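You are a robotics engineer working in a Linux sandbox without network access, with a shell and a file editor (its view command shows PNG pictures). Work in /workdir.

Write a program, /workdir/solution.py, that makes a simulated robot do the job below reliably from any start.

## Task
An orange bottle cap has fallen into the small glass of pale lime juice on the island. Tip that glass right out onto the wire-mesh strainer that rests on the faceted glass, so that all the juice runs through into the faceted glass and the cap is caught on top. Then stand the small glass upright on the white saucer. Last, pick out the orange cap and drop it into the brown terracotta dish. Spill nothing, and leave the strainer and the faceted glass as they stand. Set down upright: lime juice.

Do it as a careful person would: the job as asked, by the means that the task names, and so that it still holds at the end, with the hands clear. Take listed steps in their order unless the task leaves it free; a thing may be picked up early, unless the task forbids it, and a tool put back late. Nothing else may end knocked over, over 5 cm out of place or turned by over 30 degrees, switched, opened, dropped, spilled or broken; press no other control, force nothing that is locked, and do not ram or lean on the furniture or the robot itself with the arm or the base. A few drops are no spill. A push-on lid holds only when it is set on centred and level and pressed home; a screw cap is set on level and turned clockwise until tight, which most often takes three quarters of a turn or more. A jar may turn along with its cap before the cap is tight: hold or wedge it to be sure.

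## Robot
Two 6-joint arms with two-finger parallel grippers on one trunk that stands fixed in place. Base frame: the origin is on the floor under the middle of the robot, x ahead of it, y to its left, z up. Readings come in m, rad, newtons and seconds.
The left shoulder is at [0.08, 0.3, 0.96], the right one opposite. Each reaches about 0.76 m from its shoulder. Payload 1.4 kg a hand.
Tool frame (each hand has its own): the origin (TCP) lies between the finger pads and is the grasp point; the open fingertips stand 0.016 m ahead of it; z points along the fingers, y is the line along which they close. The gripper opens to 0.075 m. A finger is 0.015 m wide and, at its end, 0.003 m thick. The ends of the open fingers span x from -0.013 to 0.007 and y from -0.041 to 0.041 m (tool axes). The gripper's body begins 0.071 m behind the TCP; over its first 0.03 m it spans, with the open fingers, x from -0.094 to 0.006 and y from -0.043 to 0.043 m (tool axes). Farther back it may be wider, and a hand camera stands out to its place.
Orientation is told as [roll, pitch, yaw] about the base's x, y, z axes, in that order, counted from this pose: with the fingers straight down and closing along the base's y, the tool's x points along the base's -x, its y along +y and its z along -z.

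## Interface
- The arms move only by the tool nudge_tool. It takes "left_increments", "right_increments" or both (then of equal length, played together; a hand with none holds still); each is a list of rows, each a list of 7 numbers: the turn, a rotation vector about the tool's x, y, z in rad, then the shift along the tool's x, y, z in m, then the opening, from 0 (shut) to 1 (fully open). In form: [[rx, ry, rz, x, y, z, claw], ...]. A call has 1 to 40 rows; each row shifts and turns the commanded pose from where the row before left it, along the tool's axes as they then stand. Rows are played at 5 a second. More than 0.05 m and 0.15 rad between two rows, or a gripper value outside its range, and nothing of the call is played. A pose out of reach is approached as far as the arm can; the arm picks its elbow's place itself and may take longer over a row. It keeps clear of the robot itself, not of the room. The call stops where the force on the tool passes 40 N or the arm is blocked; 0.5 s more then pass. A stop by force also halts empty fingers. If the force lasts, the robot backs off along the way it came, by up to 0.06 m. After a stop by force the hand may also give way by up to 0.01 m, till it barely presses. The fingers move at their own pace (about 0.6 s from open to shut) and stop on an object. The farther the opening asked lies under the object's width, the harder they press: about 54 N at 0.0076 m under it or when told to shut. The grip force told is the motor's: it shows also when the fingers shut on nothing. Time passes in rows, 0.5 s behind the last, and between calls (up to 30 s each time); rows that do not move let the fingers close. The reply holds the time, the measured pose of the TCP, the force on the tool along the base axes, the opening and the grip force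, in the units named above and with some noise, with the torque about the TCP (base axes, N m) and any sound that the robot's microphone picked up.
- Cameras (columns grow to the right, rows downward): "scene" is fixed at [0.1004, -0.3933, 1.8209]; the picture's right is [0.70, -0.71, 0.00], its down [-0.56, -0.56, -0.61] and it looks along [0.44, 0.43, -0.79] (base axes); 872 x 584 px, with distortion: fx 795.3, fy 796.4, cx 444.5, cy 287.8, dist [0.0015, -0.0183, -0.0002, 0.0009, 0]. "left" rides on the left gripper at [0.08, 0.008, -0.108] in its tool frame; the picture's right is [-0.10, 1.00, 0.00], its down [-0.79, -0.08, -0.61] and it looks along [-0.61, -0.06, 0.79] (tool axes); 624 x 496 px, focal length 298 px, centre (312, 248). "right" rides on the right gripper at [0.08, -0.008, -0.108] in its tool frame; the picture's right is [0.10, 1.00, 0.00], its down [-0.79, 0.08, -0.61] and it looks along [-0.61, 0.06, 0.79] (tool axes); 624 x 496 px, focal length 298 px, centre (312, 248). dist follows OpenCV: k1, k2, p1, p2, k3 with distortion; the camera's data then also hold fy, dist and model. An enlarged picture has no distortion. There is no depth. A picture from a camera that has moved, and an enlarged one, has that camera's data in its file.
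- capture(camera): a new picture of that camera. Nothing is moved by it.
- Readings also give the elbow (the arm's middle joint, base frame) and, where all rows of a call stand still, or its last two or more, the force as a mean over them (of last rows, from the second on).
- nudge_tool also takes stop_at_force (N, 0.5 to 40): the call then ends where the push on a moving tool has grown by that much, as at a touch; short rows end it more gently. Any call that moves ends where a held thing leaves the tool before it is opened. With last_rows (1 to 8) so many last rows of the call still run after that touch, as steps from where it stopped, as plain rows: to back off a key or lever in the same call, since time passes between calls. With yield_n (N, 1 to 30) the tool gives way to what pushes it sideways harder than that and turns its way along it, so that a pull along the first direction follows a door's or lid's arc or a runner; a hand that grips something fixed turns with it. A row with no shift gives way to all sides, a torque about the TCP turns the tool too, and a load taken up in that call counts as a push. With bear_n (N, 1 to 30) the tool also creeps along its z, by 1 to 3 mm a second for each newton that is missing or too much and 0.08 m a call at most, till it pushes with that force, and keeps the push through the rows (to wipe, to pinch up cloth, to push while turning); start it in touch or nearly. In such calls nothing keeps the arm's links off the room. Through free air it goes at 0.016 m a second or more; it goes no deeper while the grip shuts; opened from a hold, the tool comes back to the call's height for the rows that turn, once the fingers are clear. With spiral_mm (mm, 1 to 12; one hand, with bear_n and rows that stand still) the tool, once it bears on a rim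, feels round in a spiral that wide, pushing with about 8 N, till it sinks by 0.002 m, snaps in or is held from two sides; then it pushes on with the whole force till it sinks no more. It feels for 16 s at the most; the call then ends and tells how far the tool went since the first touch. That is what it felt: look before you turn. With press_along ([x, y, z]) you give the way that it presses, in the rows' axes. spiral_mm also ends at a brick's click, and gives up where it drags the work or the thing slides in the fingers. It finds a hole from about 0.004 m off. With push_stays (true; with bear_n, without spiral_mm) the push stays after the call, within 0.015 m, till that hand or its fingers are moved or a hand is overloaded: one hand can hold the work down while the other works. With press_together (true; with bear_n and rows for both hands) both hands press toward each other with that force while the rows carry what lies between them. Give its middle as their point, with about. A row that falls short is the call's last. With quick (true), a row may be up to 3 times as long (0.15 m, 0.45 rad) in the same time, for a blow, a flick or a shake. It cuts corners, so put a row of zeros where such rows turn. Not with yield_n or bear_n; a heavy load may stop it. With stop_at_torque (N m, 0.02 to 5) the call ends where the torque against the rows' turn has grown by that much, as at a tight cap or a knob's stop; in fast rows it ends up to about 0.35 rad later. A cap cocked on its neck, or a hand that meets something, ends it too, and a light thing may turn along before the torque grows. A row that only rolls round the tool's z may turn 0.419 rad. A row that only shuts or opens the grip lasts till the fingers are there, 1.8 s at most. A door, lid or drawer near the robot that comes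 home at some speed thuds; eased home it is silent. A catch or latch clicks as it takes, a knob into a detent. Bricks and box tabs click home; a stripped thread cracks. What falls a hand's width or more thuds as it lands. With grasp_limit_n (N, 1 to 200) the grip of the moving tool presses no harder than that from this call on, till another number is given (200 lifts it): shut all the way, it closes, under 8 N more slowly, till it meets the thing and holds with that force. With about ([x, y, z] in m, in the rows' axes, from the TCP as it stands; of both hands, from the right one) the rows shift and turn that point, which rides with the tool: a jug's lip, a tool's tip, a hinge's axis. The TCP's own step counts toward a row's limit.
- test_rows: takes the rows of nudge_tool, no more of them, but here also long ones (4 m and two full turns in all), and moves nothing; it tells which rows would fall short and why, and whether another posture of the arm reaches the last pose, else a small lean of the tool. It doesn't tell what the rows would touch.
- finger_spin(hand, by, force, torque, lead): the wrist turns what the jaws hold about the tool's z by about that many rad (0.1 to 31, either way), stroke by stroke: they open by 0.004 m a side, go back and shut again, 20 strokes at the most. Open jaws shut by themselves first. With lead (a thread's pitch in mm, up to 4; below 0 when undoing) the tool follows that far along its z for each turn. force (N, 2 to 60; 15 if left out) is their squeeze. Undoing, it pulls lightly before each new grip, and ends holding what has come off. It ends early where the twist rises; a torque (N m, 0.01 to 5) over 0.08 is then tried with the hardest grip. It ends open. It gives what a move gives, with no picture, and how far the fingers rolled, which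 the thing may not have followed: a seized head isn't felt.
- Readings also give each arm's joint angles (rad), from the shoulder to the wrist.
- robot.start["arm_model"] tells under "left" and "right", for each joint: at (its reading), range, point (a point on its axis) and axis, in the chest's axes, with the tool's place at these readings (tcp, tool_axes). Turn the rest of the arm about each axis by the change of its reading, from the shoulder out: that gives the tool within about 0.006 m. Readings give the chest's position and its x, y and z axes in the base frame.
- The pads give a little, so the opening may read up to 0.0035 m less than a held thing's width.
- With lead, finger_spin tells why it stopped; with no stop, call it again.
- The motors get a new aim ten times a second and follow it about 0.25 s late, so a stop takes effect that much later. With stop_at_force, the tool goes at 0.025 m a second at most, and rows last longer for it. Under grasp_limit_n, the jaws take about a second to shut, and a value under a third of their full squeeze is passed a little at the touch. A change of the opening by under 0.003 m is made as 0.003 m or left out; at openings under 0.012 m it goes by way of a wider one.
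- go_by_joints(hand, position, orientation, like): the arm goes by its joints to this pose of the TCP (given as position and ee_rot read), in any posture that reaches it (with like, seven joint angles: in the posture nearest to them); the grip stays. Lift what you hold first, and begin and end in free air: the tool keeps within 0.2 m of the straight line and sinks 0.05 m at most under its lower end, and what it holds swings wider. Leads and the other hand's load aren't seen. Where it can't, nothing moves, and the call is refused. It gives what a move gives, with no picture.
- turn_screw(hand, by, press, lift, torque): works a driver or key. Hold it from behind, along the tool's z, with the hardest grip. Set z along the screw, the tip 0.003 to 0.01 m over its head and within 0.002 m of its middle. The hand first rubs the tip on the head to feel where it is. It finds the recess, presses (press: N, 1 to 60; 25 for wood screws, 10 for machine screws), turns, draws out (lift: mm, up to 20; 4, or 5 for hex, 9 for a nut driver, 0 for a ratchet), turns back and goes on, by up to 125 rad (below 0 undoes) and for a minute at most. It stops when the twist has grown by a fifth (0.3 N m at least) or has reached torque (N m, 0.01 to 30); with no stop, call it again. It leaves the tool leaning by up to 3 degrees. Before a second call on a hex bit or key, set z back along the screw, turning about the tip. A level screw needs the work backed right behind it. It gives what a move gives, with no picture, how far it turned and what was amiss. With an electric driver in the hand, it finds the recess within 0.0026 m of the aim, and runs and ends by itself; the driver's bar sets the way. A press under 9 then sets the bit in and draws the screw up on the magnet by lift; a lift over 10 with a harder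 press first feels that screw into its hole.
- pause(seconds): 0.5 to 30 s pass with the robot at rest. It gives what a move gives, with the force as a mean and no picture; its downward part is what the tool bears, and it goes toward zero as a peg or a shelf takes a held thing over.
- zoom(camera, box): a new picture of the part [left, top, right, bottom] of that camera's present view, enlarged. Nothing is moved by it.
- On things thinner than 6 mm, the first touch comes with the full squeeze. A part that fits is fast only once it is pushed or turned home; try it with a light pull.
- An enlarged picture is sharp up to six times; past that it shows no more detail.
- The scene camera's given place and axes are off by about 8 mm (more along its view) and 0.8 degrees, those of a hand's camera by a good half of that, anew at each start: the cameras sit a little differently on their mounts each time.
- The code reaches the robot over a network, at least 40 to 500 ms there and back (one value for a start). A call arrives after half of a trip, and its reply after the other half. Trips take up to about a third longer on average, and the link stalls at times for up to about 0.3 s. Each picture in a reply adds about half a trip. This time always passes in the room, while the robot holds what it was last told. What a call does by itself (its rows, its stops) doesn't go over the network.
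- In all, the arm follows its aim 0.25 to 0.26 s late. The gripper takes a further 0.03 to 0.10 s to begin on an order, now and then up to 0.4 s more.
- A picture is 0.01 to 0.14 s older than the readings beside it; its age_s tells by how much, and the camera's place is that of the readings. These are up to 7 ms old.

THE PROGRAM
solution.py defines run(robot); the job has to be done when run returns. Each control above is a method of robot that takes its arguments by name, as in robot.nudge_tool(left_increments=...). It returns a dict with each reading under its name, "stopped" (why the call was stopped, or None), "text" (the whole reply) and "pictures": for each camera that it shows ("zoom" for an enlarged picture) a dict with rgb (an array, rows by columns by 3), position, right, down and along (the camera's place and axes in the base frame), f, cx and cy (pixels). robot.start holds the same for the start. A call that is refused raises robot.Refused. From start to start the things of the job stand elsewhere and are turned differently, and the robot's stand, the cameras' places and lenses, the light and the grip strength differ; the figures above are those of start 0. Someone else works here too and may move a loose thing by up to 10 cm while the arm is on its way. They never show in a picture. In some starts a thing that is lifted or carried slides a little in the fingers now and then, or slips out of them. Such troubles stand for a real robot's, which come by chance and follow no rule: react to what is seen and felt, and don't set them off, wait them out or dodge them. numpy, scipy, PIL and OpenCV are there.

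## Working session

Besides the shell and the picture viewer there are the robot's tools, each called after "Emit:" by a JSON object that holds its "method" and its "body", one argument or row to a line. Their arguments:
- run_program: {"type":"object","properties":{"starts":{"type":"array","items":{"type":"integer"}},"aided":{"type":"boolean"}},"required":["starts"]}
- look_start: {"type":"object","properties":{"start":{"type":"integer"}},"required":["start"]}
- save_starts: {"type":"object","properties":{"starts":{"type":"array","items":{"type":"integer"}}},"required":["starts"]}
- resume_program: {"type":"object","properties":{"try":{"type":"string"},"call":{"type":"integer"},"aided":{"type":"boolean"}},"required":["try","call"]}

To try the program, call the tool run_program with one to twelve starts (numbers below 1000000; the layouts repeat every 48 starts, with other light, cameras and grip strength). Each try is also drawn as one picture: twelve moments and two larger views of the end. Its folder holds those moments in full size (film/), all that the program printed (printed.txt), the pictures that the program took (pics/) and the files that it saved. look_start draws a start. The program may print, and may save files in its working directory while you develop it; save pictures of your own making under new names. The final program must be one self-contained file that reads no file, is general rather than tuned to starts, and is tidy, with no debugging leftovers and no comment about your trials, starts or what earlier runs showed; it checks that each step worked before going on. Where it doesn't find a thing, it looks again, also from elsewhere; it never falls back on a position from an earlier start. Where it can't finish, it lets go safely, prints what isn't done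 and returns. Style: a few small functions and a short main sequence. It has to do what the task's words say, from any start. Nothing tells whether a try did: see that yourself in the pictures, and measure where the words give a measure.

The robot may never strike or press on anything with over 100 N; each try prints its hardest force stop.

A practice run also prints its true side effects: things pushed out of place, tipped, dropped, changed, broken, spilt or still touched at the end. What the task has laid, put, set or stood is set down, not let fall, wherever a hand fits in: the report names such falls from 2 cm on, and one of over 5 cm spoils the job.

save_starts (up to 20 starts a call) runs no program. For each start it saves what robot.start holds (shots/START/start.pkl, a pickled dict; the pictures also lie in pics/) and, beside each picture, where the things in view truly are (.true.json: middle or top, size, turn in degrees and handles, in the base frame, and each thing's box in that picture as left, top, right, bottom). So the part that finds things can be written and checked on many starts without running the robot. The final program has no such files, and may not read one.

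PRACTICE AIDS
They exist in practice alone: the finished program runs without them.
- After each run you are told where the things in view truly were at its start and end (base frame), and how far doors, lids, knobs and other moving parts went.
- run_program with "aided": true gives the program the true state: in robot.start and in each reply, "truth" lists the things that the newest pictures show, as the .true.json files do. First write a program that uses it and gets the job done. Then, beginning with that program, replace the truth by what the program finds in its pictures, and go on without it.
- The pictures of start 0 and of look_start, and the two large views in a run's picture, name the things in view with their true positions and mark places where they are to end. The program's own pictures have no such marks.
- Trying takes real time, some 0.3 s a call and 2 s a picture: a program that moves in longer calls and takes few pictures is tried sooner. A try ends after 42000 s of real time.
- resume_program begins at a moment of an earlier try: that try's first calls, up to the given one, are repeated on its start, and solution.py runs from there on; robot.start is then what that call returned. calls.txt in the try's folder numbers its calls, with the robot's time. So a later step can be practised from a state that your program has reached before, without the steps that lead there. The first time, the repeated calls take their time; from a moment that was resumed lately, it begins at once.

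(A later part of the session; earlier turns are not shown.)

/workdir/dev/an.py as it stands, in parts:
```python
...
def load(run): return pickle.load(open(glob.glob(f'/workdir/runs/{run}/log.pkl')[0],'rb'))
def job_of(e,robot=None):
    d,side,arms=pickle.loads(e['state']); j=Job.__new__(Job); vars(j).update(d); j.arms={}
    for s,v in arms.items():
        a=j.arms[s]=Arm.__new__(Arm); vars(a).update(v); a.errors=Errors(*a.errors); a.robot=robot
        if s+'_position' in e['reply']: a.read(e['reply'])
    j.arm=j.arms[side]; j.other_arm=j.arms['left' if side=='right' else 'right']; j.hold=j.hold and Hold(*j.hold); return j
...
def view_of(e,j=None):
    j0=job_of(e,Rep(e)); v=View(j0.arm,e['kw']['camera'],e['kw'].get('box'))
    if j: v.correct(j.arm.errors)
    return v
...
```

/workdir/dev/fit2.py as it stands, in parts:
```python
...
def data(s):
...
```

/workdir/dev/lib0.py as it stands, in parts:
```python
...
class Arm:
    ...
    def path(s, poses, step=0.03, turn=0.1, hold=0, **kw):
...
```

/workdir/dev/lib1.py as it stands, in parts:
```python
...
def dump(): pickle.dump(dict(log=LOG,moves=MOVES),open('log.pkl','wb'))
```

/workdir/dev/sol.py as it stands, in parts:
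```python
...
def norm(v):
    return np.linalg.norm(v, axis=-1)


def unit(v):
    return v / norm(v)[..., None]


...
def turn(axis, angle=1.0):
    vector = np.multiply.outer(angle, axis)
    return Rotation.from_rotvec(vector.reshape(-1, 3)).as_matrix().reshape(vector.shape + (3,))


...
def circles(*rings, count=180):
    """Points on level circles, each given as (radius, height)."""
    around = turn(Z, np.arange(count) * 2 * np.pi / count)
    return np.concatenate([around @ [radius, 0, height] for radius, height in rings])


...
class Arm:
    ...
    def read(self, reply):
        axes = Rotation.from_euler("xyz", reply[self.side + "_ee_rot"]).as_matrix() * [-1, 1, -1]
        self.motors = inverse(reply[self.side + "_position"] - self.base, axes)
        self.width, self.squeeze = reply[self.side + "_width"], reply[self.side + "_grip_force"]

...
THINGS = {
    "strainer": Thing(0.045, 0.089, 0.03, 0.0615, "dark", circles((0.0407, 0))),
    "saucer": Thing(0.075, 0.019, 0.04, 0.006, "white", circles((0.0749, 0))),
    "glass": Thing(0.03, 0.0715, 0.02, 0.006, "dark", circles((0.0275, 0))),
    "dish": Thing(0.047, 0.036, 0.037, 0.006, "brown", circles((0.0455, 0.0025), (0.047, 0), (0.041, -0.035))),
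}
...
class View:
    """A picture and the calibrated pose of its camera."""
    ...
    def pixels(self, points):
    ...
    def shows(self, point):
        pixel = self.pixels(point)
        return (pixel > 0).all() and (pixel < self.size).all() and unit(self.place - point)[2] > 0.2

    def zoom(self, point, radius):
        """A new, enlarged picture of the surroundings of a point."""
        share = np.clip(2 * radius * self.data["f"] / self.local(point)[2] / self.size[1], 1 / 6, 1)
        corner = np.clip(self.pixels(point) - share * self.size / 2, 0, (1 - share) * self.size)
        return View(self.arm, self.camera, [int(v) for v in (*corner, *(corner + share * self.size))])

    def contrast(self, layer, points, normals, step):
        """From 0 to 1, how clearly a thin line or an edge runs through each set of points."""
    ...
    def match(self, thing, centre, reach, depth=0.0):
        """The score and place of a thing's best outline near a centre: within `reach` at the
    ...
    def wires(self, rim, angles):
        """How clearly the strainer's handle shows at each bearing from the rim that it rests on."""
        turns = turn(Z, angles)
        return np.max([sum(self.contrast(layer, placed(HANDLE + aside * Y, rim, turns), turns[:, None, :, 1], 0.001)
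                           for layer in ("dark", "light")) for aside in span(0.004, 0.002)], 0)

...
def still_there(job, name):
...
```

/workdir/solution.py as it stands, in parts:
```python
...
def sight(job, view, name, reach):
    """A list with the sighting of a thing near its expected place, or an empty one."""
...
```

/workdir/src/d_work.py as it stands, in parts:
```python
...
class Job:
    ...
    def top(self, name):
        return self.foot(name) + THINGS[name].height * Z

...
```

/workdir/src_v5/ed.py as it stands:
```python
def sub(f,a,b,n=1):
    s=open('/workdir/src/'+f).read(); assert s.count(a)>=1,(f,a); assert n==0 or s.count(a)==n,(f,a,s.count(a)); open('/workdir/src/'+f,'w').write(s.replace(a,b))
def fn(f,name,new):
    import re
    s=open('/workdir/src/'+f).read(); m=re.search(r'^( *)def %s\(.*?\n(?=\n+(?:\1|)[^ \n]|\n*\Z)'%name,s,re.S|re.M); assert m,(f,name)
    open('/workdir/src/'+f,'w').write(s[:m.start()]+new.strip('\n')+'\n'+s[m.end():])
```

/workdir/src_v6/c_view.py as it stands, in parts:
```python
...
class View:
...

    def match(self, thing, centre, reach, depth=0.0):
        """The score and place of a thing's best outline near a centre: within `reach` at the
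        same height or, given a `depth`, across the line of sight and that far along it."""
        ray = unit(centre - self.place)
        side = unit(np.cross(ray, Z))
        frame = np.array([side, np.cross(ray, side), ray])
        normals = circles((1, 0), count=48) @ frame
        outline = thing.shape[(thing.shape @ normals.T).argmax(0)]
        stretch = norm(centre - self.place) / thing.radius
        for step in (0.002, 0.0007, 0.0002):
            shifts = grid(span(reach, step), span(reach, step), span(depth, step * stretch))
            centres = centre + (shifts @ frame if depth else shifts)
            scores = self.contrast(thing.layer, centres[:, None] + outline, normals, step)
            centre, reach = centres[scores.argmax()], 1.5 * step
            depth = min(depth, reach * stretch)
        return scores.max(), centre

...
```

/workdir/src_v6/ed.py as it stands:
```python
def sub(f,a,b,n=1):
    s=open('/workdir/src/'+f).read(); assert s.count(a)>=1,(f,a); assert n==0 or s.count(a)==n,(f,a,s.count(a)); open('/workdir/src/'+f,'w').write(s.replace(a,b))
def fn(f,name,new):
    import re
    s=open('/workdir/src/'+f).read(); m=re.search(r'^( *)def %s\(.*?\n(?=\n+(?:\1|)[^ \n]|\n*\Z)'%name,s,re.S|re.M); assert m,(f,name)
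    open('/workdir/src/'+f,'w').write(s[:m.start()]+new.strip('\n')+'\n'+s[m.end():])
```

View /workdir/dev/m1033.png

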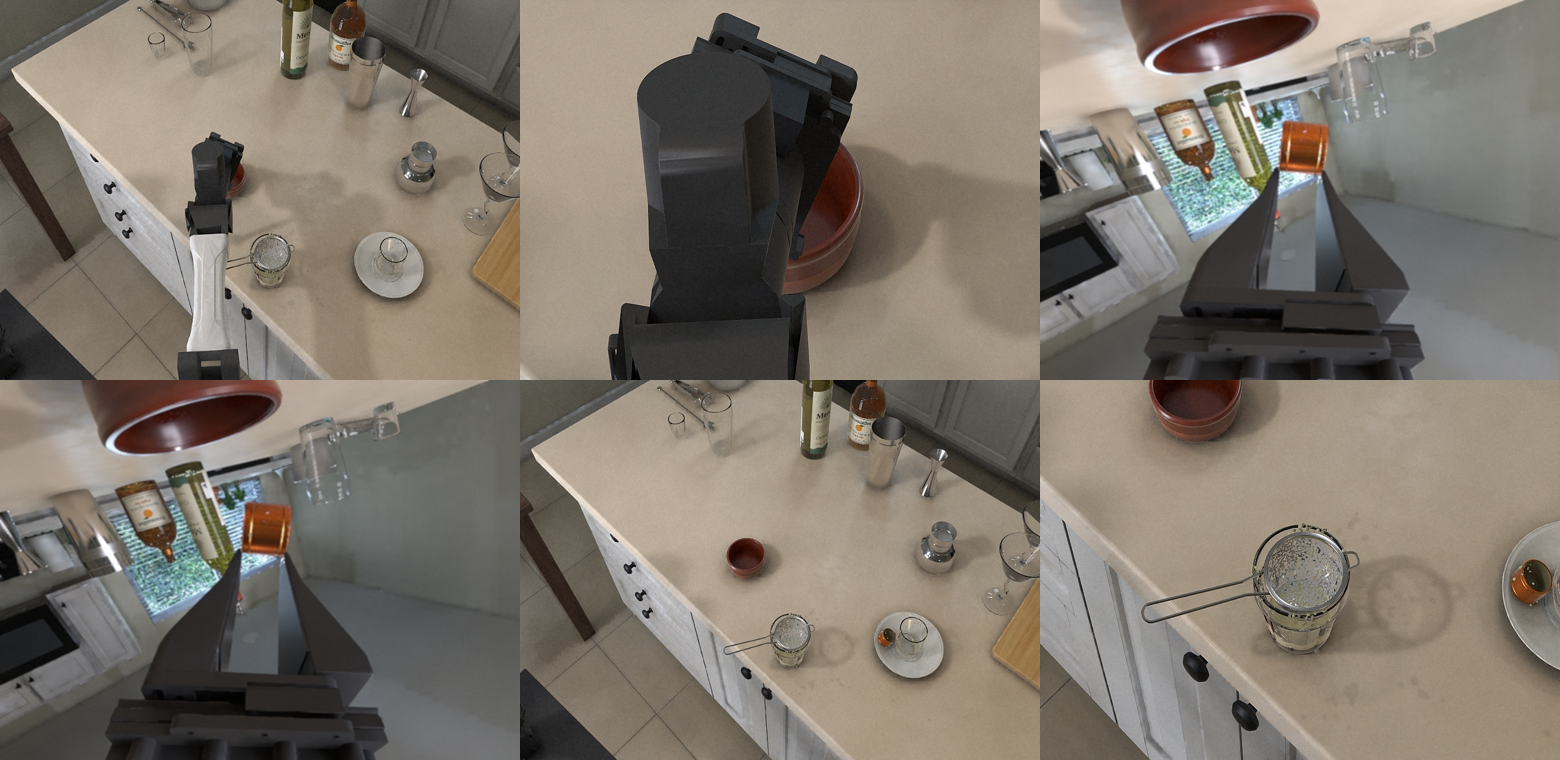

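```bash
cd /workdir; cat src/dbg.py; cat src/build.sh; ls runs | sed 's/_.*//' | sort | uniq -c | tr '\n' ' '; echo; cat runs/050_start1013/printed.txt | cut -c1-200 | tail -40
```

```text
# ======== dev only
import pickle, traceback, time, sys
np.set_printoptions(precision=1, suppress=True, linewidth=200)
LOG=[]; TR={}; JOB=[]; OUT=open('dbg.txt','w'); NCALL=[0,0.0]
def P(*a): print('[%d %.0fs]'%tuple(NCALL),*a,file=OUT,flush=True)
def plain(o): return {a:tuple(b) if isinstance(b,tuple) else b for a,b in vars(o).items() if a not in('arm','arms','other_arm','scene','robot')}
class Proxy:
    def __init__(s,r): s._r=r; TR.update({x['name']:x for x in r.start.get('truth') or []})
    def __getattr__(s,n):
        f=getattr(s._r,n)
        if n in('start','Refused'): return f
        def g(**k):
            r=f(**k); NCALL[0]+=1; NCALL[1]=r.get('t',NCALL[1]); T={x['name']:x for x in r.get('truth') or []}; TR.update(T)
            j=JOB[0]; st=[fr.name for fr in traceback.extract_stack() if fr.name not in('w','g','run','<module>','send','__init__')][-4:]
            extra=[l for l in r['text'].split('\n') if not l.startswith(('left','right','chest','t:')) and 'so far' not in l and 'stopped in' not in l]
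            if n=='nudge_tool' and (r['stopped'] or extra): P('REPLY',r['stopped'],extra,st)
            LOG.append(dict(n=NCALL[0],call=n,kw=k,t=NCALL[1],truth=T,stack=st,reply={a:b for a,b in r.items() if a not in('truth','text')},
              state=pickle.dumps((plain(j),j.arm.side,{k_:plain(m) for k_,m in j.arms.items()}))))
            return r
        return g
_init=Job.__init__
def init(s,r): JOB.append(s); _init(s,r); s.arms={'left':s.other_arm,'right':s.arm}
Job.__init__=init
def wrap(name,show=lambda r,*a,**k:r):
    f=globals()[name]
    def w(*a,**k):
        t=time.process_time()
        try: r=f(*a,**k)
        except Trouble as e: P(name,'TROUBLE',e); raise
        try: P(name,*[x for x in a if isinstance(x,str)],show(r,*a,**k))
        except Exception as e: P(name,'dbg',repr(e))
        return r
    globals()[name]=w
def capinfo(c,j):
    o='at %s axis %d el %d'%((c.middle-j.foot('strainer'))*1e3,bearing(c.axis)/DEG%180,np.arcsin(abs(c.axis[2]))/DEG)
    if 'bottle cap' in TR: t=TR['bottle cap']; o+=' true %s axis %d tilt %d'%((np.array(t['centre'])-TR['faceted glass']['centre']+0.045*Z)*1e3,(t['yaw']+90)%180,t['tilt'])
    return o
def pininfo(p,j,c):
    R=j.arm.pose(p.q)[1]; return '%s margin %.1f w %.1f held %s pitch %d tilt %d skew %d'%(j.arm.side,p.margin*1e3,p.width*1e3,p.held.middle*1e3,np.arcsin(-R[2,2])/DEG,np.arcsin(R[2,1])/DEG,np.arccos(abs(R[:,1]@c.axis))/DEG)
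def holdinfo(h,j):
    f,A=glass_in_hand(h); p,R=j.arm.pose(); g=TR.get('lime juice glass'); o='%d %.0f %.0f (was %d %.0f) fit %s %d'%(h.pitch/DEG,h.height*1e3,h.ahead*1e3,j.hold.pitch/DEG,j.hold.height*1e3,((f+0.036*A[:,2])*1e3).round()[[0,2]],np.arccos(R[2]@A[:,2])/DEG)
    if g: o+=' true %s %d'%(((np.array(g['centre'])-TR['faceted glass']['centre']+0.045*Z+j.foot('strainer')-p)@R*1e3).round()[[0,2]],g['tilt'])
    return o
def fallinfo(r,*a):
    j=JOB[0]; o='tilt %d toward %d'%(np.arccos(r[1][2,2])/DEG,bearing(r[1][:,2])/DEG); g=TR.get('lime juice glass')
    if g: c=np.array(g['centre'])-TR['faceted glass']['centre']+0.045*Z+j.foot('strainer'); o+=' true tilt %d err %s guess err %s'%(g['tilt'],(r[0]+0.005*r[1][:,2]-c)*1e3,(a[2]-c)*1e3)
    return o
def rightinfo(w,j):
    p,R=j.arm.pose(w[-2]); a=R@glass_in_hand(j.hold)[1][:,2]; return 'at %s tilt %d toward %d'%(p*1e3,np.arccos(min(a[2],1))/DEG,bearing(a)/DEG)
for n_,s_ in dict(fit_glass=fallinfo,plan_righting=rightinfo,gauge_hold=holdinfo,still_there=None,take_glass=lambda r,j,*a,**k:(round(j.hold.pitch/DEG),j.arm.width),set_down=None,put_aside=None,strain_juice=None,stand_on_saucer=None,pour_rank=None,recover=None,
  hand_over=None,take_cap=lambda r,j:j.arm.width,release_cap=None,measure_cap=lambda r,j,*a:capinfo(r,j),plan_pinch=pininfo,spot_cap=lambda r,j,*a:(r-j.foot('strainer'))*1e3,
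  search=lambda r,*a:bool(r),adjust=lambda r,j,s,*a:(len(s),float(abs(r).max().round(1)),float(r.std().round(2))),
  calibrate=lambda r,j:(j.arm.side,str(np.concatenate(j.arm.errors)*1000),'%.4f edge %.3f %d hdl %d'%(j.table,j.spots['glass']@j.edge[1]-j.edge[0],bearing(j.edge[1])/DEG,j.handle/DEG))).items():
    if n_ in globals(): wrap(n_,*([s_] if s_ else []))
for k_,f_ in STEPS.items(): STEPS[k_]=globals()[f_.__name__]
_run=run
def run(robot):
    try: _run(Proxy(robot))
    except Exception: P('CRASH',' '.join(traceback.format_exc().split())[-330:]); print('CRASH',traceback.format_exc().strip().split('\n')[-1])
    pickle.dump(LOG,open('log.pkl','wb'))
cd /workdir/src; cat [a-z]_*.py > ../dev/sol.py
if [ "$1" = clean ]; then cp ../dev/sol.py ../solution.py; else cat ../dev/sol.py dbg.py $1 > ../solution.py; fi
python3 -c "import runpy; runpy.run_path(\"../solution.py\")" && echo built
      1 004       1 005       4 006       8 007       1 010       8 011       1 012       1 013       1 014       1 015       1 016       8 017       1 018       1 019       1 020       8 021       1 022       1 023       8 025      12 026       6 027      10 028       5 033       8 034       8 035       4 036      12 037       2 038       1 039       1 040       1 041       1 042       4 043       1 044       1 045       1 046       1 047       6 048       4 049      10 050      12 051 
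```

```bash
cd /workdir/runs; ls 050_start1013; grep -h still_there */dbg.txt | awk '{print $3,$4,$5}' | sort | uniq -c; grep -l "still_there dish False" */dbg.txt; grep -l "still_there saucer False" */dbg.txt | tr '\n' ' '; echo; grep -l "still_there strainer False" */dbg.txt | tr '\n' ' '; echo; ls */log.pkl | wc -l; ls */log.pkl | sed 's/_.*//' | uniq -c | tr '\n' ' '; cat ../dev/t28.py | head -40; cat ../src/mkres.py; df -h /workdir | tail -1
```

```text
calls.txt
dbg.txt
film
film.png
log.pkl
pics
printed.txt
solution.py
      2 still_there ['dish'] True
      1 still_there ['glass', 'right']
      3 still_there ['glass'] False
     33 still_there ['glass'] True
      8 still_there ['saucer'] True
      1 still_there ['strainer'] False
      8 still_there ['strainer'] True
      6 still_there dish False
     66 still_there dish True
     34 still_there glass False
    292 still_there glass True
      5 still_there saucer False
    101 still_there saucer True
     16 still_there strainer False
    149 still_there strainer True
027_start49/dbg.txt
027_start50/dbg.txt
027_start51/dbg.txt
027_start53/dbg.txt
027_start67/dbg.txt
050_start1020/dbg.txt
027_start49/dbg.txt 027_start50/dbg.txt 027_start51/dbg.txt 027_start53/dbg.txt 027_start67/dbg.txt 
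025_start24/dbg.txt 026_start54/dbg.txt 026_start64/dbg.txt 026_start70/dbg.txt 027_start49/dbg.txt 027_start50/dbg.txt 027_start51/dbg.txt 027_start53/dbg.txt 027_start55/dbg.txt 027_start67/dbg.txt 043_start1000/dbg.txt 050_start1013/dbg.txt 
140
      1 004       1 005       4 006       8 007       1 010       8 011       1 012       1 013       1 014       1 015       1 016       8 017       1 018       1 019       1 020       8 021       1 022       1 023       8 025      12 026       6 027      10 028       5 033       8 034       8 035       4 036       2 038       4 043       1 044       1 045       1 046       1 047       6 048       4 049      10 050 from an import *
import os
rows=[]
for r in sorted(glob.glob('../runs/0[3-9]*')):
    if not os.path.exists(r+'/log.pkl') or int(r[8:11])<33: continue
    L=load(r[8:]); TR={}; base=None
    for i,e in enumerate(L[:-1]):
        TR.update(e['truth'])
        if e['call']!='nudge_tool': continue
        j=job_of(e)
        if e['stack'][-2:]==['take_glass','grip']: base=j.arm.squeeze,j.arm.width
        if j.hold and base and 'lift_glass' in e['stack'] and ('lift_glass' not in L[i+1]['stack'] or base[0]-j.arm.squeeze>10):
            g=TR['lime juice glass']; z0=TR['faceted glass']['centre'][2]-0.045; foot=g['centre'][2]-0.036-z0
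            rows.append(((j.arm.pose()[0][2]-j.table-foot-j.hold.height)*1e3,base[0]-j.arm.squeeze,(base[1]-j.arm.width)*1e3,j.hold.height*1e3,foot*1e3,r[8:],e['n'])); base=None
rows.sort(); print(len(rows))
A=np.array([x[:3] for x in rows if x[0]<6]); print('no slide: dF',np.percentile(A[:,1],[5,50,80,90,95,100]),'dw',np.percentile(A[:,2],[5,50,80,90,95,100]))
for x in rows:
    if x[0]>=6 or x[1]>2.5: print('slide %.0f dF %.1f dw %.1f h %.0f foot %.0f %s %d'%x)
# usage: mkres.py bodyfile run:call ...   -> builds solution.py that restores the job and runs body(job)
import sys,pickle,base64,os
os.system('sh /workdir/src/build.sh'); sys.path.insert(0,'/workdir/dev')
from an import *
S=[]
for a in sys.argv[2:]:
    run,n=a.split(':'); L=load(run); i=[k for k,e in enumerate(L) if e['n']==int(n)][0]
    k=max(k for k in range(i+1) if 'right_position' in L[k]['reply'])
    S.append((np.r_[L[k]['reply']['right_position'],L[k]['reply']['left_position']],L[min(i+1,len(L)-1)]['state'],int(n),pickle.dumps([e for e in L[:i+1] if e['call']=='capture' and e['kw']['camera']=='scene' and 'look_around' in e['stack']][-1]['reply'])))
open('/workdir/solution.py','a').write('''
import base64
STATES=pickle.loads(base64.b64decode(%r))
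%s
def _run(robot):
    job=Job(robot); here=np.r_[robot.start['right_position'],robot.start['left_position']]
    _,st,NCALL[0],SC=min(STATES,key=lambda s:norm(s[0]-here)); d,side,arms=pickle.loads(st); vars(job).update(d)
    for s,v in arms.items():
        a=job.arms[s]; vars(a).update(v); a.errors=Errors(*a.errors); a.read(robot.start)
    job.arm=job.arms[side]; job.scene=View(type('A',(Arm,),{})(type('R',(),{'start':robot.start,'capture':lambda s,**k:pickle.loads(SC)})(),side),'scene'); job.other_arm=job.arms['left' if side=='right' else 'right']; job.cap=job.cap and Cap(*job.cap); job.hold=job.hold and Hold(*job.hold); body(job)
'''%(base64.b64encode(pickle.dumps(S)),open(sys.argv[1]).read()))
/dev/vda        252G   21G   61G  26% /
```

```bash
cd /workdir/dev; cat an.py; ls t*.py | tr '\n' ' '; grep -l still_there t*.py; grep -B3 -A6 "still_there dish False" ../runs/050_start1020/dbg.txt | cut -c1-160
```

```text
import sys,pickle,glob
from sol import *
np.set_printoptions(precision=1, suppress=True, linewidth=200)
def load(run): return pickle.load(open(glob.glob(f'/workdir/runs/{run}/log.pkl')[0],'rb'))
def job_of(e,robot=None):
    d,side,arms=pickle.loads(e['state']); j=Job.__new__(Job); vars(j).update(d); j.arms={}
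    for s,v in arms.items():
        a=j.arms[s]=Arm.__new__(Arm); vars(a).update(v); a.errors=Errors(*a.errors); a.robot=robot
        if s+'_position' in e['reply']: a.read(e['reply'])
    j.arm=j.arms[side]; j.other_arm=j.arms['left' if side=='right' else 'right']; j.hold=j.hold and Hold(*j.hold); return j
class Rep:
    def __init__(s,e): s.e=e
    def capture(s,**k): return s.e['reply']
    zoom=capture
def view_of(e,j=None):
    j0=job_of(e,Rep(e)); v=View(j0.arm,e['kw']['camera'],e['kw'].get('box'))
    if j: v.correct(j.arm.errors)
    return v
def trace(run,a=0,b=9999):
    L=load(run); TR={}
    for i,e in enumerate(L):
        TR.update(e['truth']); j=job_of(e)
        if not a<=e['n']<=b or e['call'] in('capture','zoom') or 'strainer' not in j.spots or 'faceted glass' not in TR: continue
        if i+1<len(L): j.arm.slack=job_of(L[i+1]).arm.slack
        F=np.array(TR['faceted glass']['centre'])-0.045*Z; p,R=j.arm.pose(); T=e['truth']; o='%d %.0fs %s w%.1f'%(e['n'],e['t'],'/'.join(x[:6] for x in e['stack'][-2:]),j.arm.width*1e3)
        if 'lime juice glass' in T:
            g=T['lime juice glass']; o+=' G %s tilt %d'%(((g['centre']-F)*1e3).round().astype(int),g['tilt'])
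            if j.hold:
                f,A=glass_in_hand(j.hold); c=p+R@(f+0.036*A[:,2])-j.foot('strainer')
                o+=' err %s %d'%(((g['centre']-F-c)*1e3).round().astype(int),g['tilt']-round(np.arccos(R[2]@A[:,2])/DEG))
        if 'bottle cap' in T: o+=' cap %s %d'%(((T['bottle cap']['centre']-F)*1e3).round().astype(int),T['bottle cap']['tilt'])
        print(o)
if __name__=='__main__': trace(sys.argv[1],*map(int,sys.argv[2:]))
t1.py t10.py t11.py t12.py t13.py t14.py t15.py t16.py t17.py t18.py t19.py t2.py t20.py t21.py t22.py t23.py t24.py t25.py t26.py t27.py t28.py t3.py t4.py t5.py t6.py t7.py t8.py t9.py tab2.py table.py t1.py
t3.py
[138 236s] plan_pinch right margin 3.2 w 34.5 held [10.9  0.  17.4] pitch 38 tilt 0 skew 0
[138 236s] plan_pinch right margin 3.2 w 34.5 held [10.9  0.  17.4] pitch 38 tilt 0 skew 0
[147 260s] take_cap 0.0232
[153 266s] still_there dish False
[159 292s] search dish True
[173 336s] release_cap None
[176 336s] spot_cap dish [138.9 -38.4  21.5]
```

```bash
cd /workdir/dev; cat > t29.py <<'E'
from an import *
import os,re
D=[]
for r in sorted(glob.glob('../runs/0[2-9]*')):
    if not os.path.exists(r+'/log.pkl') or int(r[8:11])<25: continue
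    ends={int(m[1]):(m[2],m[3]) for m in re.finditer(r'\[(\d+) \d+s\] still_there (\w+) (\w+)',open(r+'/dbg.txt').read())}
    if not ends: continue
    L=load(r[8:]); TR={}; first={}
    for i,e in enumerate(L):
        TR.update(e['truth'])
        for k,v in e['truth'].items(): first.setdefault(k,v)
        if e['n'] in ends and ends[e['n']][0]!='glass':
            name,res=ends[e['n']]; k=i; es=[]
            while 'still_there' in L[k]['stack']:
                if L[k]['call']=='zoom': es.insert(0,L[k])
                k-=1
            tn={'dish':'terracotta dish','saucer':'saucer','strainer':'faceted glass'}[name]
            mv=norm(np.array(TR[tn]['centre'])-first[tn]['centre']) if tn in TR else -1
            D.append((r[8:],e['n'],name,res,mv,es))
pickle.dump(D,open('still.pkl','wb')); print(len(D))
E
python t29.py; cat > t30.py <<'E'
from an import *
D=pickle.load(open('still.pkl','rb'))
for run,n,name,res,mv,es in D:
    if run.startswith('027'): continue
    sc=[]
    for e in es:
        try: j=job_of(e); v=view_of(e)
        except Exception as x: continue
        sc.append((v.camera,round(float(v.match(THINGS[name],j.top(name),0.002,0.004)[0]),2)))
    if sc and (len(sc)>1 or sc[0][1]<0.3 or mv>0.002): print(run,n,name,res,'mv %.0f'%(mv*1e3),sc)
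E
python t30.py | sort -k3,3
```

```text
320
025_start36 211 dish True mv 0 [('scene', 0.16), ('right', 0.48)]
026_start52 158 dish True mv 0 [('scene', 0.18), ('right', 0.4)]
026_start69 142 dish True mv 0 [('scene', 0.26)]
034_start118 152 dish True mv 0 [('scene', 0.19), ('right', 0.39)]
038_start1009 171 dish True mv 0 [('scene', 0.16), ('right', 0.4)]
050_start1020 153 dish False mv 0 [('scene', 0.23), ('right', 0.18)]
025_start36 112 saucer True mv 0 [('scene', 0.28)]
026_start69 100 saucer True mv 0 [('scene', 0.25)]
034_start118 108 saucer True mv 0 [('scene', 0.29)]
034_start140 271 saucer True mv 0 [('scene', 0.29)]
035_start105 108 saucer True mv 0 [('scene', 0.28)]
035_start140 128 saucer True mv 0 [('scene', 0.29)]
050_start1020 108 saucer True mv 0 [('scene', 0.29)]
025_start24 45 strainer False mv 0 [('scene', 0.09)]
026_start54 48 strainer False mv 0 [('scene', 0.01), ('right', 0.2)]
026_start64 100 strainer False mv 0 [('scene', 0.1), ('right', 0.22)]
026_start64 81 strainer False mv 0 [('scene', 0.09), ('right', 0.24)]
026_start70 49 strainer False mv 0 [('scene', 0.16)]
026_start70 68 strainer False mv 0 [('scene', 0.2)]
028_start57 82 strainer True mv 0 [('scene', 0.23), ('right', 0.52)]
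028_start68 54 strainer True mv 0 [('scene', 0.18), ('right', 0.5)]
034_start57 48 strainer True mv 0 [('scene', 0.22), ('right', 0.49)]
035_start104 60 strainer True mv 0 [('scene', 0.03), ('right', 0.27)]
036_start57 52 strainer True mv 0 [('scene', 0.24), ('right', 0.51)]
043_start1000 52 strainer False mv 0 [('scene', 0.03), ('right', 0.2)]
048_start1008 60 strainer True mv 0 [('scene', 0.15), ('right', 0.34)]
049_start12 62 strainer True mv 0 [('scene', 0.26)]
049_start24 48 strainer True mv 0 [('scene', 0.25)]
050_start1013 64 strainer False mv 0 [('scene', 0.25), ('right', 0.17)]
050_start1013 82 strainer False mv 0 [('scene', 0.25)]
050_start1014 53 strainer True mv 0 [('scene', 0.29)]
050_start1015 55 strainer True mv 0 [('scene', 0.13), ('right', 0.26)]
050_start1016 50 strainer True mv 0 [('scene', 0.29)]
050_start1017 59 strainer True mv 0 [('scene', 0.14), ('right', 0.51)]
```

```bash
cd /workdir/dev; cat > t31.py <<'E'
from an import *
from PIL import Image
D=pickle.load(open('still.pkl','rb')); T=[]
for run,n,name,res,mv,es in D:
    if run.startswith('027') or res=='True': continue
    for k in range(2):
        if k>=len(es): T.append(np.zeros((260,360,3),np.uint8)); continue
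        e=es[k]; j=job_of(e); v=view_of(e); im=np.ascontiguousarray(v.data['rgb']).copy()
        for p in v.pixels(THINGS[name].shape[:180:6]+j.top(name)).astype(int): cv2.circle(im,p,3,(0,255,0),-1)
        im=cv2.resize(im,(360,260),interpolation=cv2.INTER_AREA); cv2.putText(im,run,(3,14),0,.5,(255,255,0)); T.append(im)
while len(T)%4: T.append(0*T[0])
Image.fromarray(np.vstack([np.hstack(T[i:i+4]) for i in range(0,len(T),4)])).save('still_fail.png')
E
python t31.py
```

```text
(no output)
```

View /workdir/dev/still_fail.png

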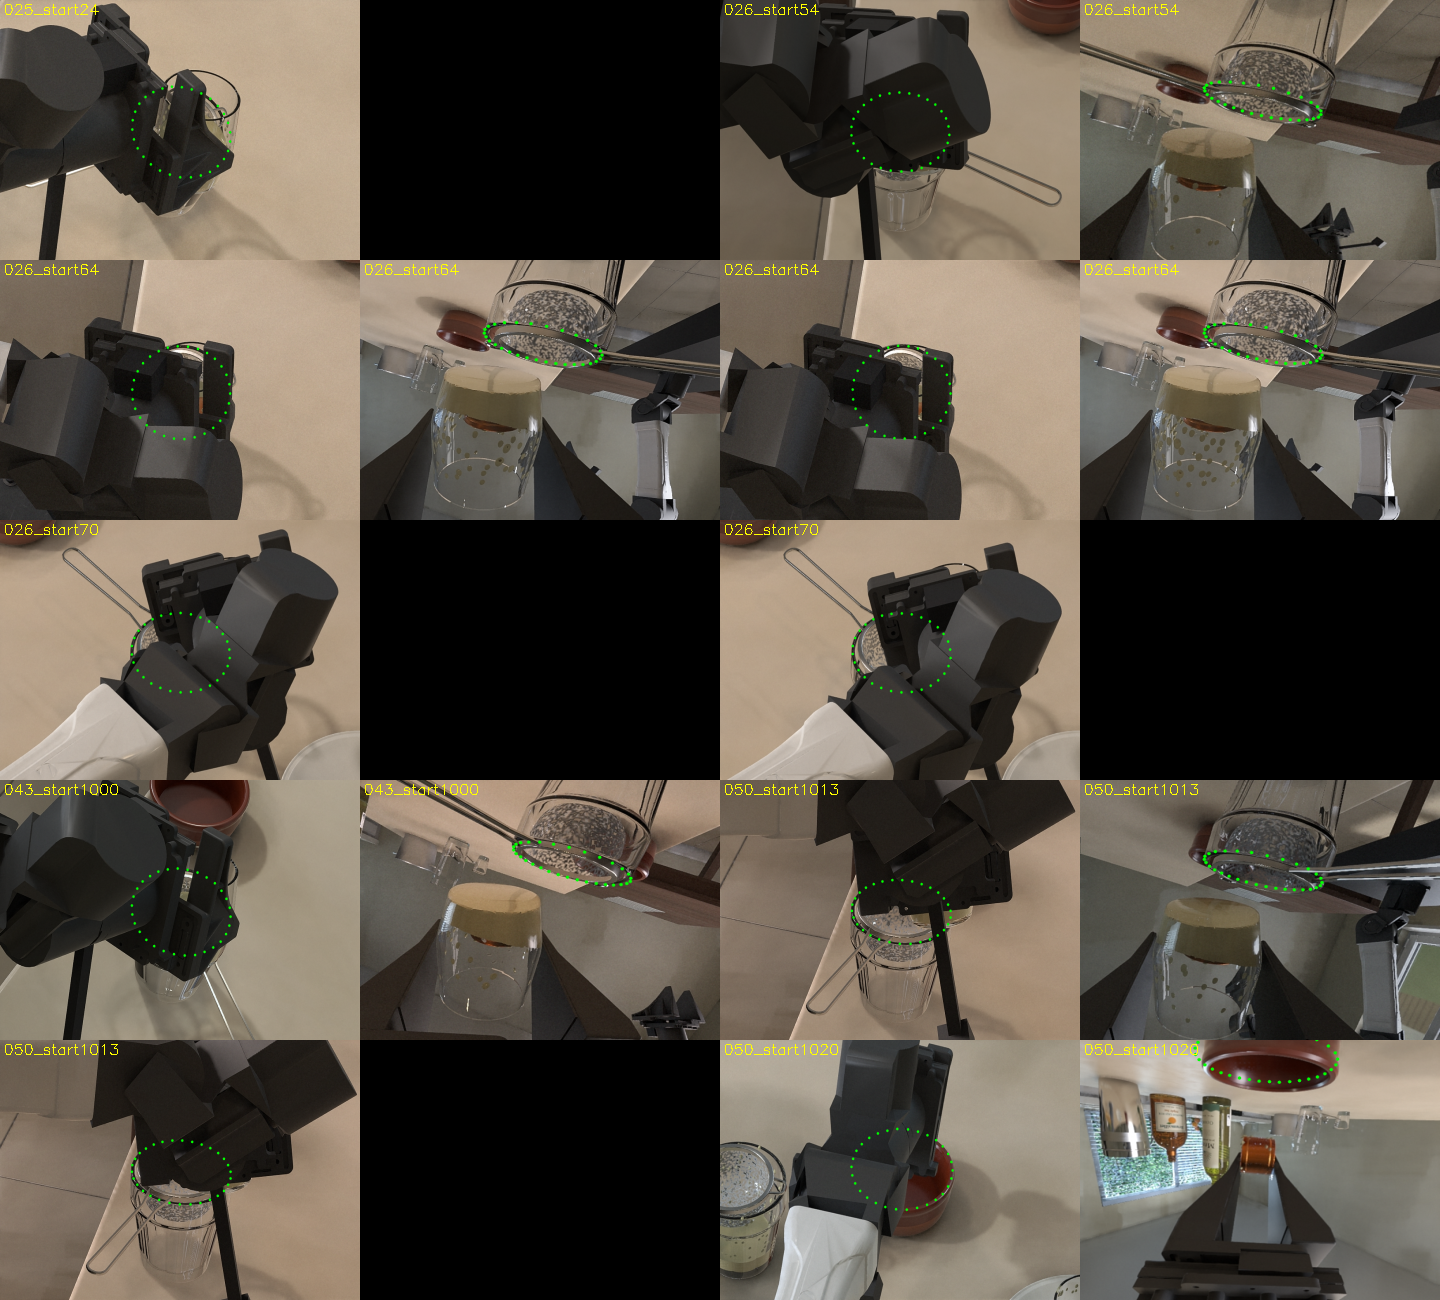

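```bash
cd /workdir/dev; cat > t32.py <<'E'
from an import *
D=pickle.load(open('still.pkl','rb')); rng=np.random.default_rng(0)
def arc(v,thing,centre,n=14,step=0.001):
    ray=unit(centre-v.place); side=unit(np.cross(ray,Z)); frame=np.array([side,np.cross(ray,side),ray])
    normals=circles((1,0),count=48)@frame; outline=thing.shape[(thing.shape@normals.T).argmax(0)]
    idx=(np.arange(48)[:,None]+np.arange(n))%48
    return v.contrast(thing.layer,centre+outline[idx],normals[idx],step).max()
R=[]
for run,n,name,res,mv,es in D:
    if run.startswith('027'): continue
    e=es[0]
    try: j=job_of(e); v=view_of(e)
    except Exception: continue
    if v.camera!='scene': continue
    for d in (0,0.008,0.015,0.03,0.05):
        c=j.top(name)+d*turn(Z,rng.uniform(0,6.3))[:,0]
        R.append((name,d,v.match(THINGS[name],c,0.002,0.004)[0],arc(v,THINGS[name],c),v.wires(c,np.array([j.handle]))[0] if name=='strainer' else 0,run,res))
np.set_printoptions(precision=2)
for name in ('dish','saucer','strainer'):
    for d in (0,0.008,0.015,0.03,0.05):
        A=np.array([r[2:5] for r in R if r[:2]==(name,d)]); pc=[0,3,10,50] if d==0 else [50,90,97,100]
        print(name,d,len(A),*[np.percentile(A[:,k],pc) for k in range(3)])
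for r in R:
    if r[1]==0 and r[2]<0.255: print(r[0],r[5],r[6],np.array(r[2:5]))
E
python t32.py
```

```text
dish 0 55 [0.16 0.17 0.29 0.52] [0.33 0.46 0.59 0.69] [0. 0. 0. 0.]
dish 0.008 55 [0.5  0.58 0.62 0.62] [0.27 0.37 0.41 0.42] [0. 0. 0. 0.]
dish 0.015 55 [0.14 0.25 0.29 0.33] [0.17 0.26 0.29 0.32] [0. 0. 0. 0.]
dish 0.03 55 [0.08 0.12 0.15 0.24] [0.1  0.17 0.21 0.24] [0. 0. 0. 0.]
dish 0.05 55 [0.07 0.1  0.12 0.13] [0.09 0.15 0.17 0.21] [0. 0. 0. 0.]
saucer 0 88 [0.25 0.29 0.31 0.41] [0.37 0.48 0.57 0.63] [0. 0. 0. 0.]
saucer 0.008 88 [0.31 0.55 0.57 0.6 ] [0.21 0.31 0.34 0.39] [0. 0. 0. 0.]
saucer 0.015 88 [0.11 0.17 0.21 0.29] [0.14 0.2  0.26 0.32] [0. 0. 0. 0.]
saucer 0.03 88 [0.08 0.1  0.11 0.18] [0.1  0.16 0.18 0.26] [0. 0. 0. 0.]
saucer 0.05 88 [0.07 0.1  0.11 0.14] [0.09 0.13 0.16 0.18] [0. 0. 0. 0.]
strainer 0 140 [0.01 0.09 0.24 0.44] [0.   0.24 0.54 0.71] [0.01 0.01 0.02 0.37]
strainer 0.008 140 [0.2  0.62 0.67 0.7 ] [0.16 0.26 0.33 0.53] [0.09 0.51 0.63 0.66]
strainer 0.015 140 [0.11 0.17 0.21 0.24] [0.13 0.19 0.24 0.36] [0.13 0.32 0.39 0.54]
strainer 0.03 140 [0.08 0.13 0.15 0.27] [0.09 0.16 0.2  0.47] [0.03 0.19 0.26 0.32]
strainer 0.05 140 [0.06 0.09 0.12 0.14] [0.07 0.13 0.15 0.23] [0.03 0.14 0.19 0.29]
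strainer 025_start24 False [0.09 0.17 0.1 ]
dish 025_start36 True [0.16 0.33 0.  ]
dish 026_start52 True [0.18 0.43 0.  ]
strainer 026_start54 False [0.01 0.   0.6 ]
strainer 026_start64 False [0.09 0.29 0.02]
strainer 026_start64 False [0.1  0.27 0.01]
saucer 026_start69 True [0.25 0.58 0.  ]
strainer 026_start70 False [0.16 0.45 0.62]
strainer 026_start70 False [0.2  0.63 0.62]
strainer 028_start57 True [0.23 0.47 0.6 ]
strainer 028_start68 True [0.18 0.34 0.52]
dish 034_start118 True [0.19 0.6  0.  ]
strainer 034_start57 True [0.22 0.51 0.59]
strainer 035_start104 True [0.03 0.05 0.12]
strainer 036_start57 True [0.24 0.51 0.58]
dish 038_start1009 True [0.16 0.48 0.  ]
strainer 043_start1000 False [0.03 0.06 0.37]
strainer 048_start1008 True [0.15 0.39 0.29]
strainer 049_start24 True [0.25 0.54 0.28]
strainer 050_start1013 False [0.25 0.63 0.37]
strainer 050_start1013 False [0.25 0.64 0.4 ]
strainer 050_start1015 True [0.13 0.24 0.49]
strainer 050_start1017 True [0.14 0.41 0.01]
dish 050_start1020 False [0.23 0.53 0.  ]
```

```bash
cd /workdir; cp -r src src_v7; cp solution.py solution_051.py; cd src; python - <<'E'
from ed import *
sub('c_view.py','''    def match(self, thing, centre, reach, depth=0.0):
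        """The score and place of a thing's best outline near a centre: within `reach` at the
        same height or, given a `depth`, across the line of sight and that far along it."""
        ray = unit(centre - self.place)
        side = unit(np.cross(ray, Z))
        frame = np.array([side, np.cross(ray, side), ray])
        normals = circles((1, 0), count=48) @ frame
        outline = thing.shape[(thing.shape @ normals.T).argmax(0)]
''','''    def outline(self, thing, centre):
        """The points of a thing's outline from here, their normals, and the axes of the line of sight."""
        ray = unit(centre - self.place)
        side = unit(np.cross(ray, Z))
        frame = np.array([side, np.cross(ray, side), ray])
        normals = circles((1, 0), count=48) @ frame
        return thing.shape[(thing.shape @ normals.T).argmax(0)], normals, frame

    def glimpse(self, thing, centre):
        """The score of the clearest stretch of a thing's outline, the rest of which may be hidden."""
        outline, normals, _ = self.outline(thing, centre)
        stretches = np.add.outer(np.arange(len(outline)), np.arange(14)) % len(outline)
        return self.contrast(thing.layer, centre + outline[stretches], normals[stretches], 0.001).max()

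    def match(self, thing, centre, reach, depth=0.0):
        """The score and place of a thing's best outline near a centre: within `reach` at the
        same height or, given a `depth`, across the line of sight and that far along it."""
        outline, normals, frame = self.outline(thing, centre)
''')
E
sh build.sh; cd ../dev; sed -e "s/ends\[e\['n'\]\]\[0\]!='glass'/ends[e['n']][0]=='glass'/; s/'dish':'terracotta dish'/'glass':'lime juice glass'/; s/still.pkl/stillg.pkl/; s/<25/<28/" t29.py > t29g.py; python t29g.py; cat > t33.py <<'E'
from an import *
np.set_printoptions(precision=2)
for f in ('stillg.pkl','still.pkl'):
  R=[]
  for run,n,name,res,mv,es in pickle.load(open(f,'rb')):
    e=es[0]
    if run.startswith('027'): continue
    try: j=job_of(e); v=view_of(e)
    except Exception: continue
    if v.camera!='scene': continue
    m,g=v.match(THINGS[name],j.top(name),0.002,0.004)[0],v.glimpse(THINGS[name],j.top(name)); R.append((m,g))
    if (m>0.25)!=(g>0.45) or res=='False' and g>0.25: print(run,n,name,res,'%.2f %.2f'%(m,g))
  R=np.array(R); print(len(R),np.percentile(R[R[:,0]>0.25,1],[0,3,10,50]))
E
python t33.py
```

```text
built
227
034_start124 141 glass False 0.14 0.25
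035_start105 32 glass False 0.17 0.47
035_start105 85 glass False 0.24 0.74
036_start105 89 glass False 0.24 0.67
038_start1009 62 glass True 0.43 0.30
043_start1009 128 glass True 0.29 0.17
047_start1009 317 glass True 0.73 0.27
048_start1009 253 glass True 0.35 0.13
048_start1009 381 glass False 0.25 0.70
049_start12 274 glass True 0.65 0.37
049_start12 304 glass False 0.19 0.47Traceback (most recent call last):
  File "/workdir/dev/t33.py", line 6, in <module>
    e=es[0]
      ~~^^^
IndexError: list index out of range
```

```bash
cd /workdir/dev; cat > t33.py <<'E'
from an import *
np.set_printoptions(precision=2); rng=np.random.default_rng(1)
R=[];N=[]
for run,n,name,res,mv,es in pickle.load(open('stillg.pkl','rb')):
    if not es or run.startswith('027'): continue
    e=es[0]
    try: j=job_of(e); v=view_of(e)
    except Exception: continue
    if v.camera!='scene': continue
    m,g=v.match(THINGS[name],j.top(name),0.002,0.004)[0],v.glimpse(THINGS[name],j.top(name)); R.append((m,g))
    N+=[v.glimpse(THINGS[name],j.top(name)+d*turn(Z,rng.uniform(0,6.3))[:,0]) for d in (0.01,0.02,0.04,0.06,0.08)]
    if res=='False':
        TR={}
        for x in load(run):
            TR.update(x['truth'])
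            if x['n']>n+4: break
        off=(np.array(TR['lime juice glass']['centre'])-TR['faceted glass']['centre']-j.spots['glass']+j.spots['strainer'])[:2]
        print(run,n,'%.2f %.2f off %.0f'%(m,g,norm(off)*1e3))
print(len(N),np.percentile(N,[50,90,99,99.7,100]))
E
python t33.py | sort -k6,6n
```

```text
035_start105 32 0.17 0.47 off 0
035_start105 85 0.24 0.74 off 0
036_start105 33 0.05 0.11 off 0
1130 [0.04 0.13 0.21 0.25 0.38]
034_start124 141 0.14 0.25 off 1
036_start105 89 0.24 0.67 off 1
048_start1009 381 0.25 0.70 off 1
050_start1017 36 0.24 0.51 off 1
049_start12 204 0.14 0.24 off 3
049_start12 304 0.19 0.47 off 3
049_start12 464 0.18 0.39 off 3
035_start103 93 0.07 0.01 off 55
034_start46 84 0.09 0.01 off 58
035_start140 106 0.06 0.01 off 60
043_start1009 92 0.03 0.07 off 62
048_start1009 87 0.03 0.05 off 64
048_start1010 99 0.03 0.06 off 67
050_start1017 90 0.01 0.02 off 68
035_start100 116 0.03 0.01 off 69
048_start1008 94 0.03 0.09 off 77
048_start1000 275 0.01 0.01 off 78
034_start71 140 0.00 0.00 off 79
035_start104 93 0.01 0.00 off 81
028_start71 144 0.01 0.00 off 94
049_start24 179 0.02 0.01 off 96
```

```bash
cd /workdir/src; python - <<'E'
from ed import *
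fn('e_look.py','still_there','''def still_there(job, name):
    """Whether a thing shows where it is thought to be. From the fixed camera, a glimpse of it will do."""
    thing, top = THINGS[name], job.top(name)
    for camera in ("scene", job.arm.side):
        view = View(job.arm, camera)
        if view.shows(top):
            view = view.zoom(top, 0.1)
            if view.match(thing, top, 0.002, 0.004)[0] > 0.25 or camera == "scene" and view.glimpse(thing, top) > 0.45:
                return True
    return False
''')
E
sh build.sh; grep -n -A14 "^def still_there" ../solution.py; awk 'length>120' ../dev/sol.py
```

```text
built
608:def still_there(job, name):
609-    """Whether a thing shows where it is thought to be. From the fixed camera, a glimpse of it will do."""
610-    thing, top = THINGS[name], job.top(name)
611-    for camera in ("scene", job.arm.side):
612-        view = View(job.arm, camera)
613-        if view.shows(top):
614-            view = view.zoom(top, 0.1)
615-            if view.match(thing, top, 0.002, 0.004)[0] > 0.25 or camera == "scene" and view.glimpse(thing, top) > 0.45:
616-                return True
617-    return False
618-
619-
620-def survey(job):
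621-    """Find again whatever no longer shows where it stood."""
622-    withdraw(job)
```

Emit:
{"method": "run_program", "body": {
  "starts": [1033,1029,1025],
  "aided": true
}}

```text
start 1033: the program ran to its end; ended at 295 s after 155 calls; force stops 0; side effects: none; picture: runs/052_start1033/film.png
truly, at the start (base frame, m): lime juice glass middle [0.533, -0.183, 0.952], turned -96.0 degrees; faceted glass middle [0.529, -0.051, 0.961], turned 33.0 degrees; salt saucer top [0.697, -0.251, 0.923], turned -175.0 degrees; bottle cap middle [0.533, -0.183, 0.934], turned -96.0 degrees; terracotta dish middle [0.647, 0.168, 0.936], turned 125.0 degrees; tea strainer middle [0.486, -0.029, 1.008], turned -27.0 degrees; saucer middle [0.697, -0.251, 0.926], turned -175.0 degrees; left middle island unit door middle [0.54, 0.162, 0.509], turned to 0.0 degrees (shut 0.0, open 108.0)
truly, at the end (base frame, m): lime juice glass middle [0.695, -0.25, 0.959], turned -99.0 degrees; faceted glass middle [0.529, -0.051, 0.961], turned 33.0 degrees; bottle cap middle [0.659, 0.153, 0.934], turned -170.0 degrees; terracotta dish middle [0.647, 0.168, 0.936], turned 125.0 degrees
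truly, parts that move: left middle island unit door turns from 0 (shut) to 108 (open) degrees: 0 at the start, 0 to 0 on the way, 0 at the end; right middle island unit door turns from 0 (shut) to 108 (open) degrees: 0 at the start, 0 to 0 on the way, 0 at the end

start 1029: the program ran to its end; ended at 284 s after 147 calls; force stops 0; side effects: none; picture: runs/052_start1029/film.png
truly, at the start (base frame, m): lime juice glass middle [0.526, -0.271, 0.953], turned -90.0 degrees; faceted glass middle [0.545, -0.121, 0.962], turned 47.0 degrees; salt saucer top [0.705, -0.301, 0.923], turned -17.0 degrees; bottle cap middle [0.526, -0.271, 0.935], turned -90.0 degrees; terracotta dish middle [0.639, 0.136, 0.937], turned 69.0 degrees; tea strainer middle [0.498, -0.11, 1.008], turned -13.0 degrees; saucer middle [0.705, -0.301, 0.927], turned -17.0 degrees; right middle island unit door middle [0.494, -0.215, 0.509], turned to 0.0 degrees (shut 0.0, open 108.0)
truly, at the end (base frame, m): lime juice glass middle [0.703, -0.301, 0.959], turned -101.0 degrees; faceted glass middle [0.545, -0.121, 0.962], turned 47.0 degrees; salt saucer top [0.705, -0.301, 0.923], turned -17.0 degrees; bottle cap middle [0.641, 0.116, 0.942], turned 141.0 degrees; terracotta dish middle [0.639, 0.136, 0.937], turned 69.0 degrees
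truly, parts that move: right middle island unit door turns from 0 (shut) to 108 (open) degrees: 0 at the start, 0 to 0 on the way, 0 at the end; top left island unit drawer slides from 0 (shut) to 475 (open) mm: 0 at the start, 0 to 0 on the way, 0 at the end

start 1025: the program ran to its end; ended at 372 s after 202 calls; force stops 0; side effects: none; picture: runs/052_start1025/film.png
truly, at the start (base frame, m): lime juice glass middle [0.546, -0.28, 0.954], turned -88.0 degrees; faceted glass middle [0.52, -0.093, 0.963], turned 168.0 degrees; salt saucer top [0.693, -0.382, 0.924], turned 88.0 degrees; terracotta dish middle [0.517, 0.242, 0.938], turned 72.0 degrees; tea strainer middle [0.535, -0.139, 1.009], turned 108.0 degrees; saucer middle [0.693, -0.382, 0.928], turned 88.0 degrees; right middle island unit door middle [0.513, -0.225, 0.51], turned to 0.0 degrees (shut 0.0, open 108.0); top left island unit drawer middle [0.692, 0.504, 0.781], slid to 0.0 (shut 0.0, open 0.475)
truly, at the end (base frame, m): lime juice glass middle [0.695, -0.383, 0.96], turned -109.0 degrees; faceted glass middle [0.52, -0.093, 0.963], turned 168.0 degrees; salt saucer top [0.693, -0.382, 0.924], turned 88.0 degrees; bottle cap middle [0.516, 0.241, 0.936], turned 154.0 degrees; terracotta dish middle [0.517, 0.242, 0.938], turned 72.0 degrees
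truly, parts that move: right middle island unit door turns from 0 (shut) to 108 (open) degrees: 0 at the start, 0 to 0 on the way, 0 at the end; top left island unit drawer slides from 0 (shut) to 475 (open) mm: 0 at the start, 0 to 0 on the way, 0 at the end
Trouble: stopped in row 7 (right hand): the held thing left the tool; the commanded pose is now the measured one.
```

```bash
cd /workdir/runs; ls 051_start1029/pics | grep png | tr '\n' ' ' | cut -c1-1900; python - <<'E'
from PIL import Image,ImageDraw
import glob,os
fs=sorted(glob.glob('051_start1029/pics/*.png'))
sel=[fs[i+1] for i,f in enumerate(fs[:-1]) if 'right' in f and 'zoom' in fs[i+1]][:8]
sel+=[f'051_start1033/pics/{n}_zoom.png' for n in (145,180,218,250)]
W,H=390,300
im=Image.new('RGB',(4*W,(len(sel)+3)//4*H))
for i,f in enumerate(sel):
    t=Image.open(f).convert('RGB').resize((W,H)); ImageDraw.Draw(t).text((3,3),f[9:13]+' '+os.path.basename(f),fill='yellow'); im.paste(t,(i%4*W,i//4*H))
im.save('/workdir/dev/m1029.png')
E
```

```text
000_left.png 000_right.png 000_scene.png 004_scene.png 005_zoom.png 006_scene.png 007_zoom.png 008_scene.png 009_zoom.png 010_scene.png 011_zoom.png 012_scene.png 016_right.png 020_right.png 023_right.png 027_right.png 031_right.png 034_right.png 039_scene.png 043_scene.png 044_zoom.png 060_scene.png 061_zoom.png 063_right.png 064_zoom.png 068_scene.png 069_zoom.png 071_right.png 072_zoom.png 076_scene.png 077_zoom.png 079_right.png 080_zoom.png 085_scene.png 086_zoom.png 088_right.png 089_zoom.png 097_scene.png 112_scene.png 114_scene.png 115_zoom.png 130_scene.png 131_zoom.png 133_right.png 134_zoom.png 137_scene.png 138_zoom.png 140_right.png 141_zoom.png 159_scene.png 160_zoom.png 161_scene.png 168_scene.png 169_zoom.png 172_scene.png 173_zoom.png 174_right.png 176_scene.png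 177_zoom.png 179_scene.png 180_zoom.png 194_scene.png 195_zoom.png 203_scene.png 204_zoom.png 205_scene.png 206_zoom.png 207_scene.png 208_scene.png 209_zoom.png 210_zoom.png 211_scene.png 212_zoom.png 213_scene.png 214_zoom.png 218_right.png 219_zoom.png 224_right.png 225_zoom.png 228_scene.png 229_zoom.png 230_scene.png 231_zoom.png 232_scene.png 233_zoom.png 234_scene.png 235_zoom.png 236_scene.png 240_left.png 244_left.png 250_left.png 252_left.png 254_left.png 257_left.png 260_scene.png 261_zoom.png 262_scene.png 263_zoom.png 267_left.png 268_zoom.png 273_left.png 274_zoom.png 290_scene.png 291_zoom.png 299_scene.png 300_scene.png 301_zoom.png 
```

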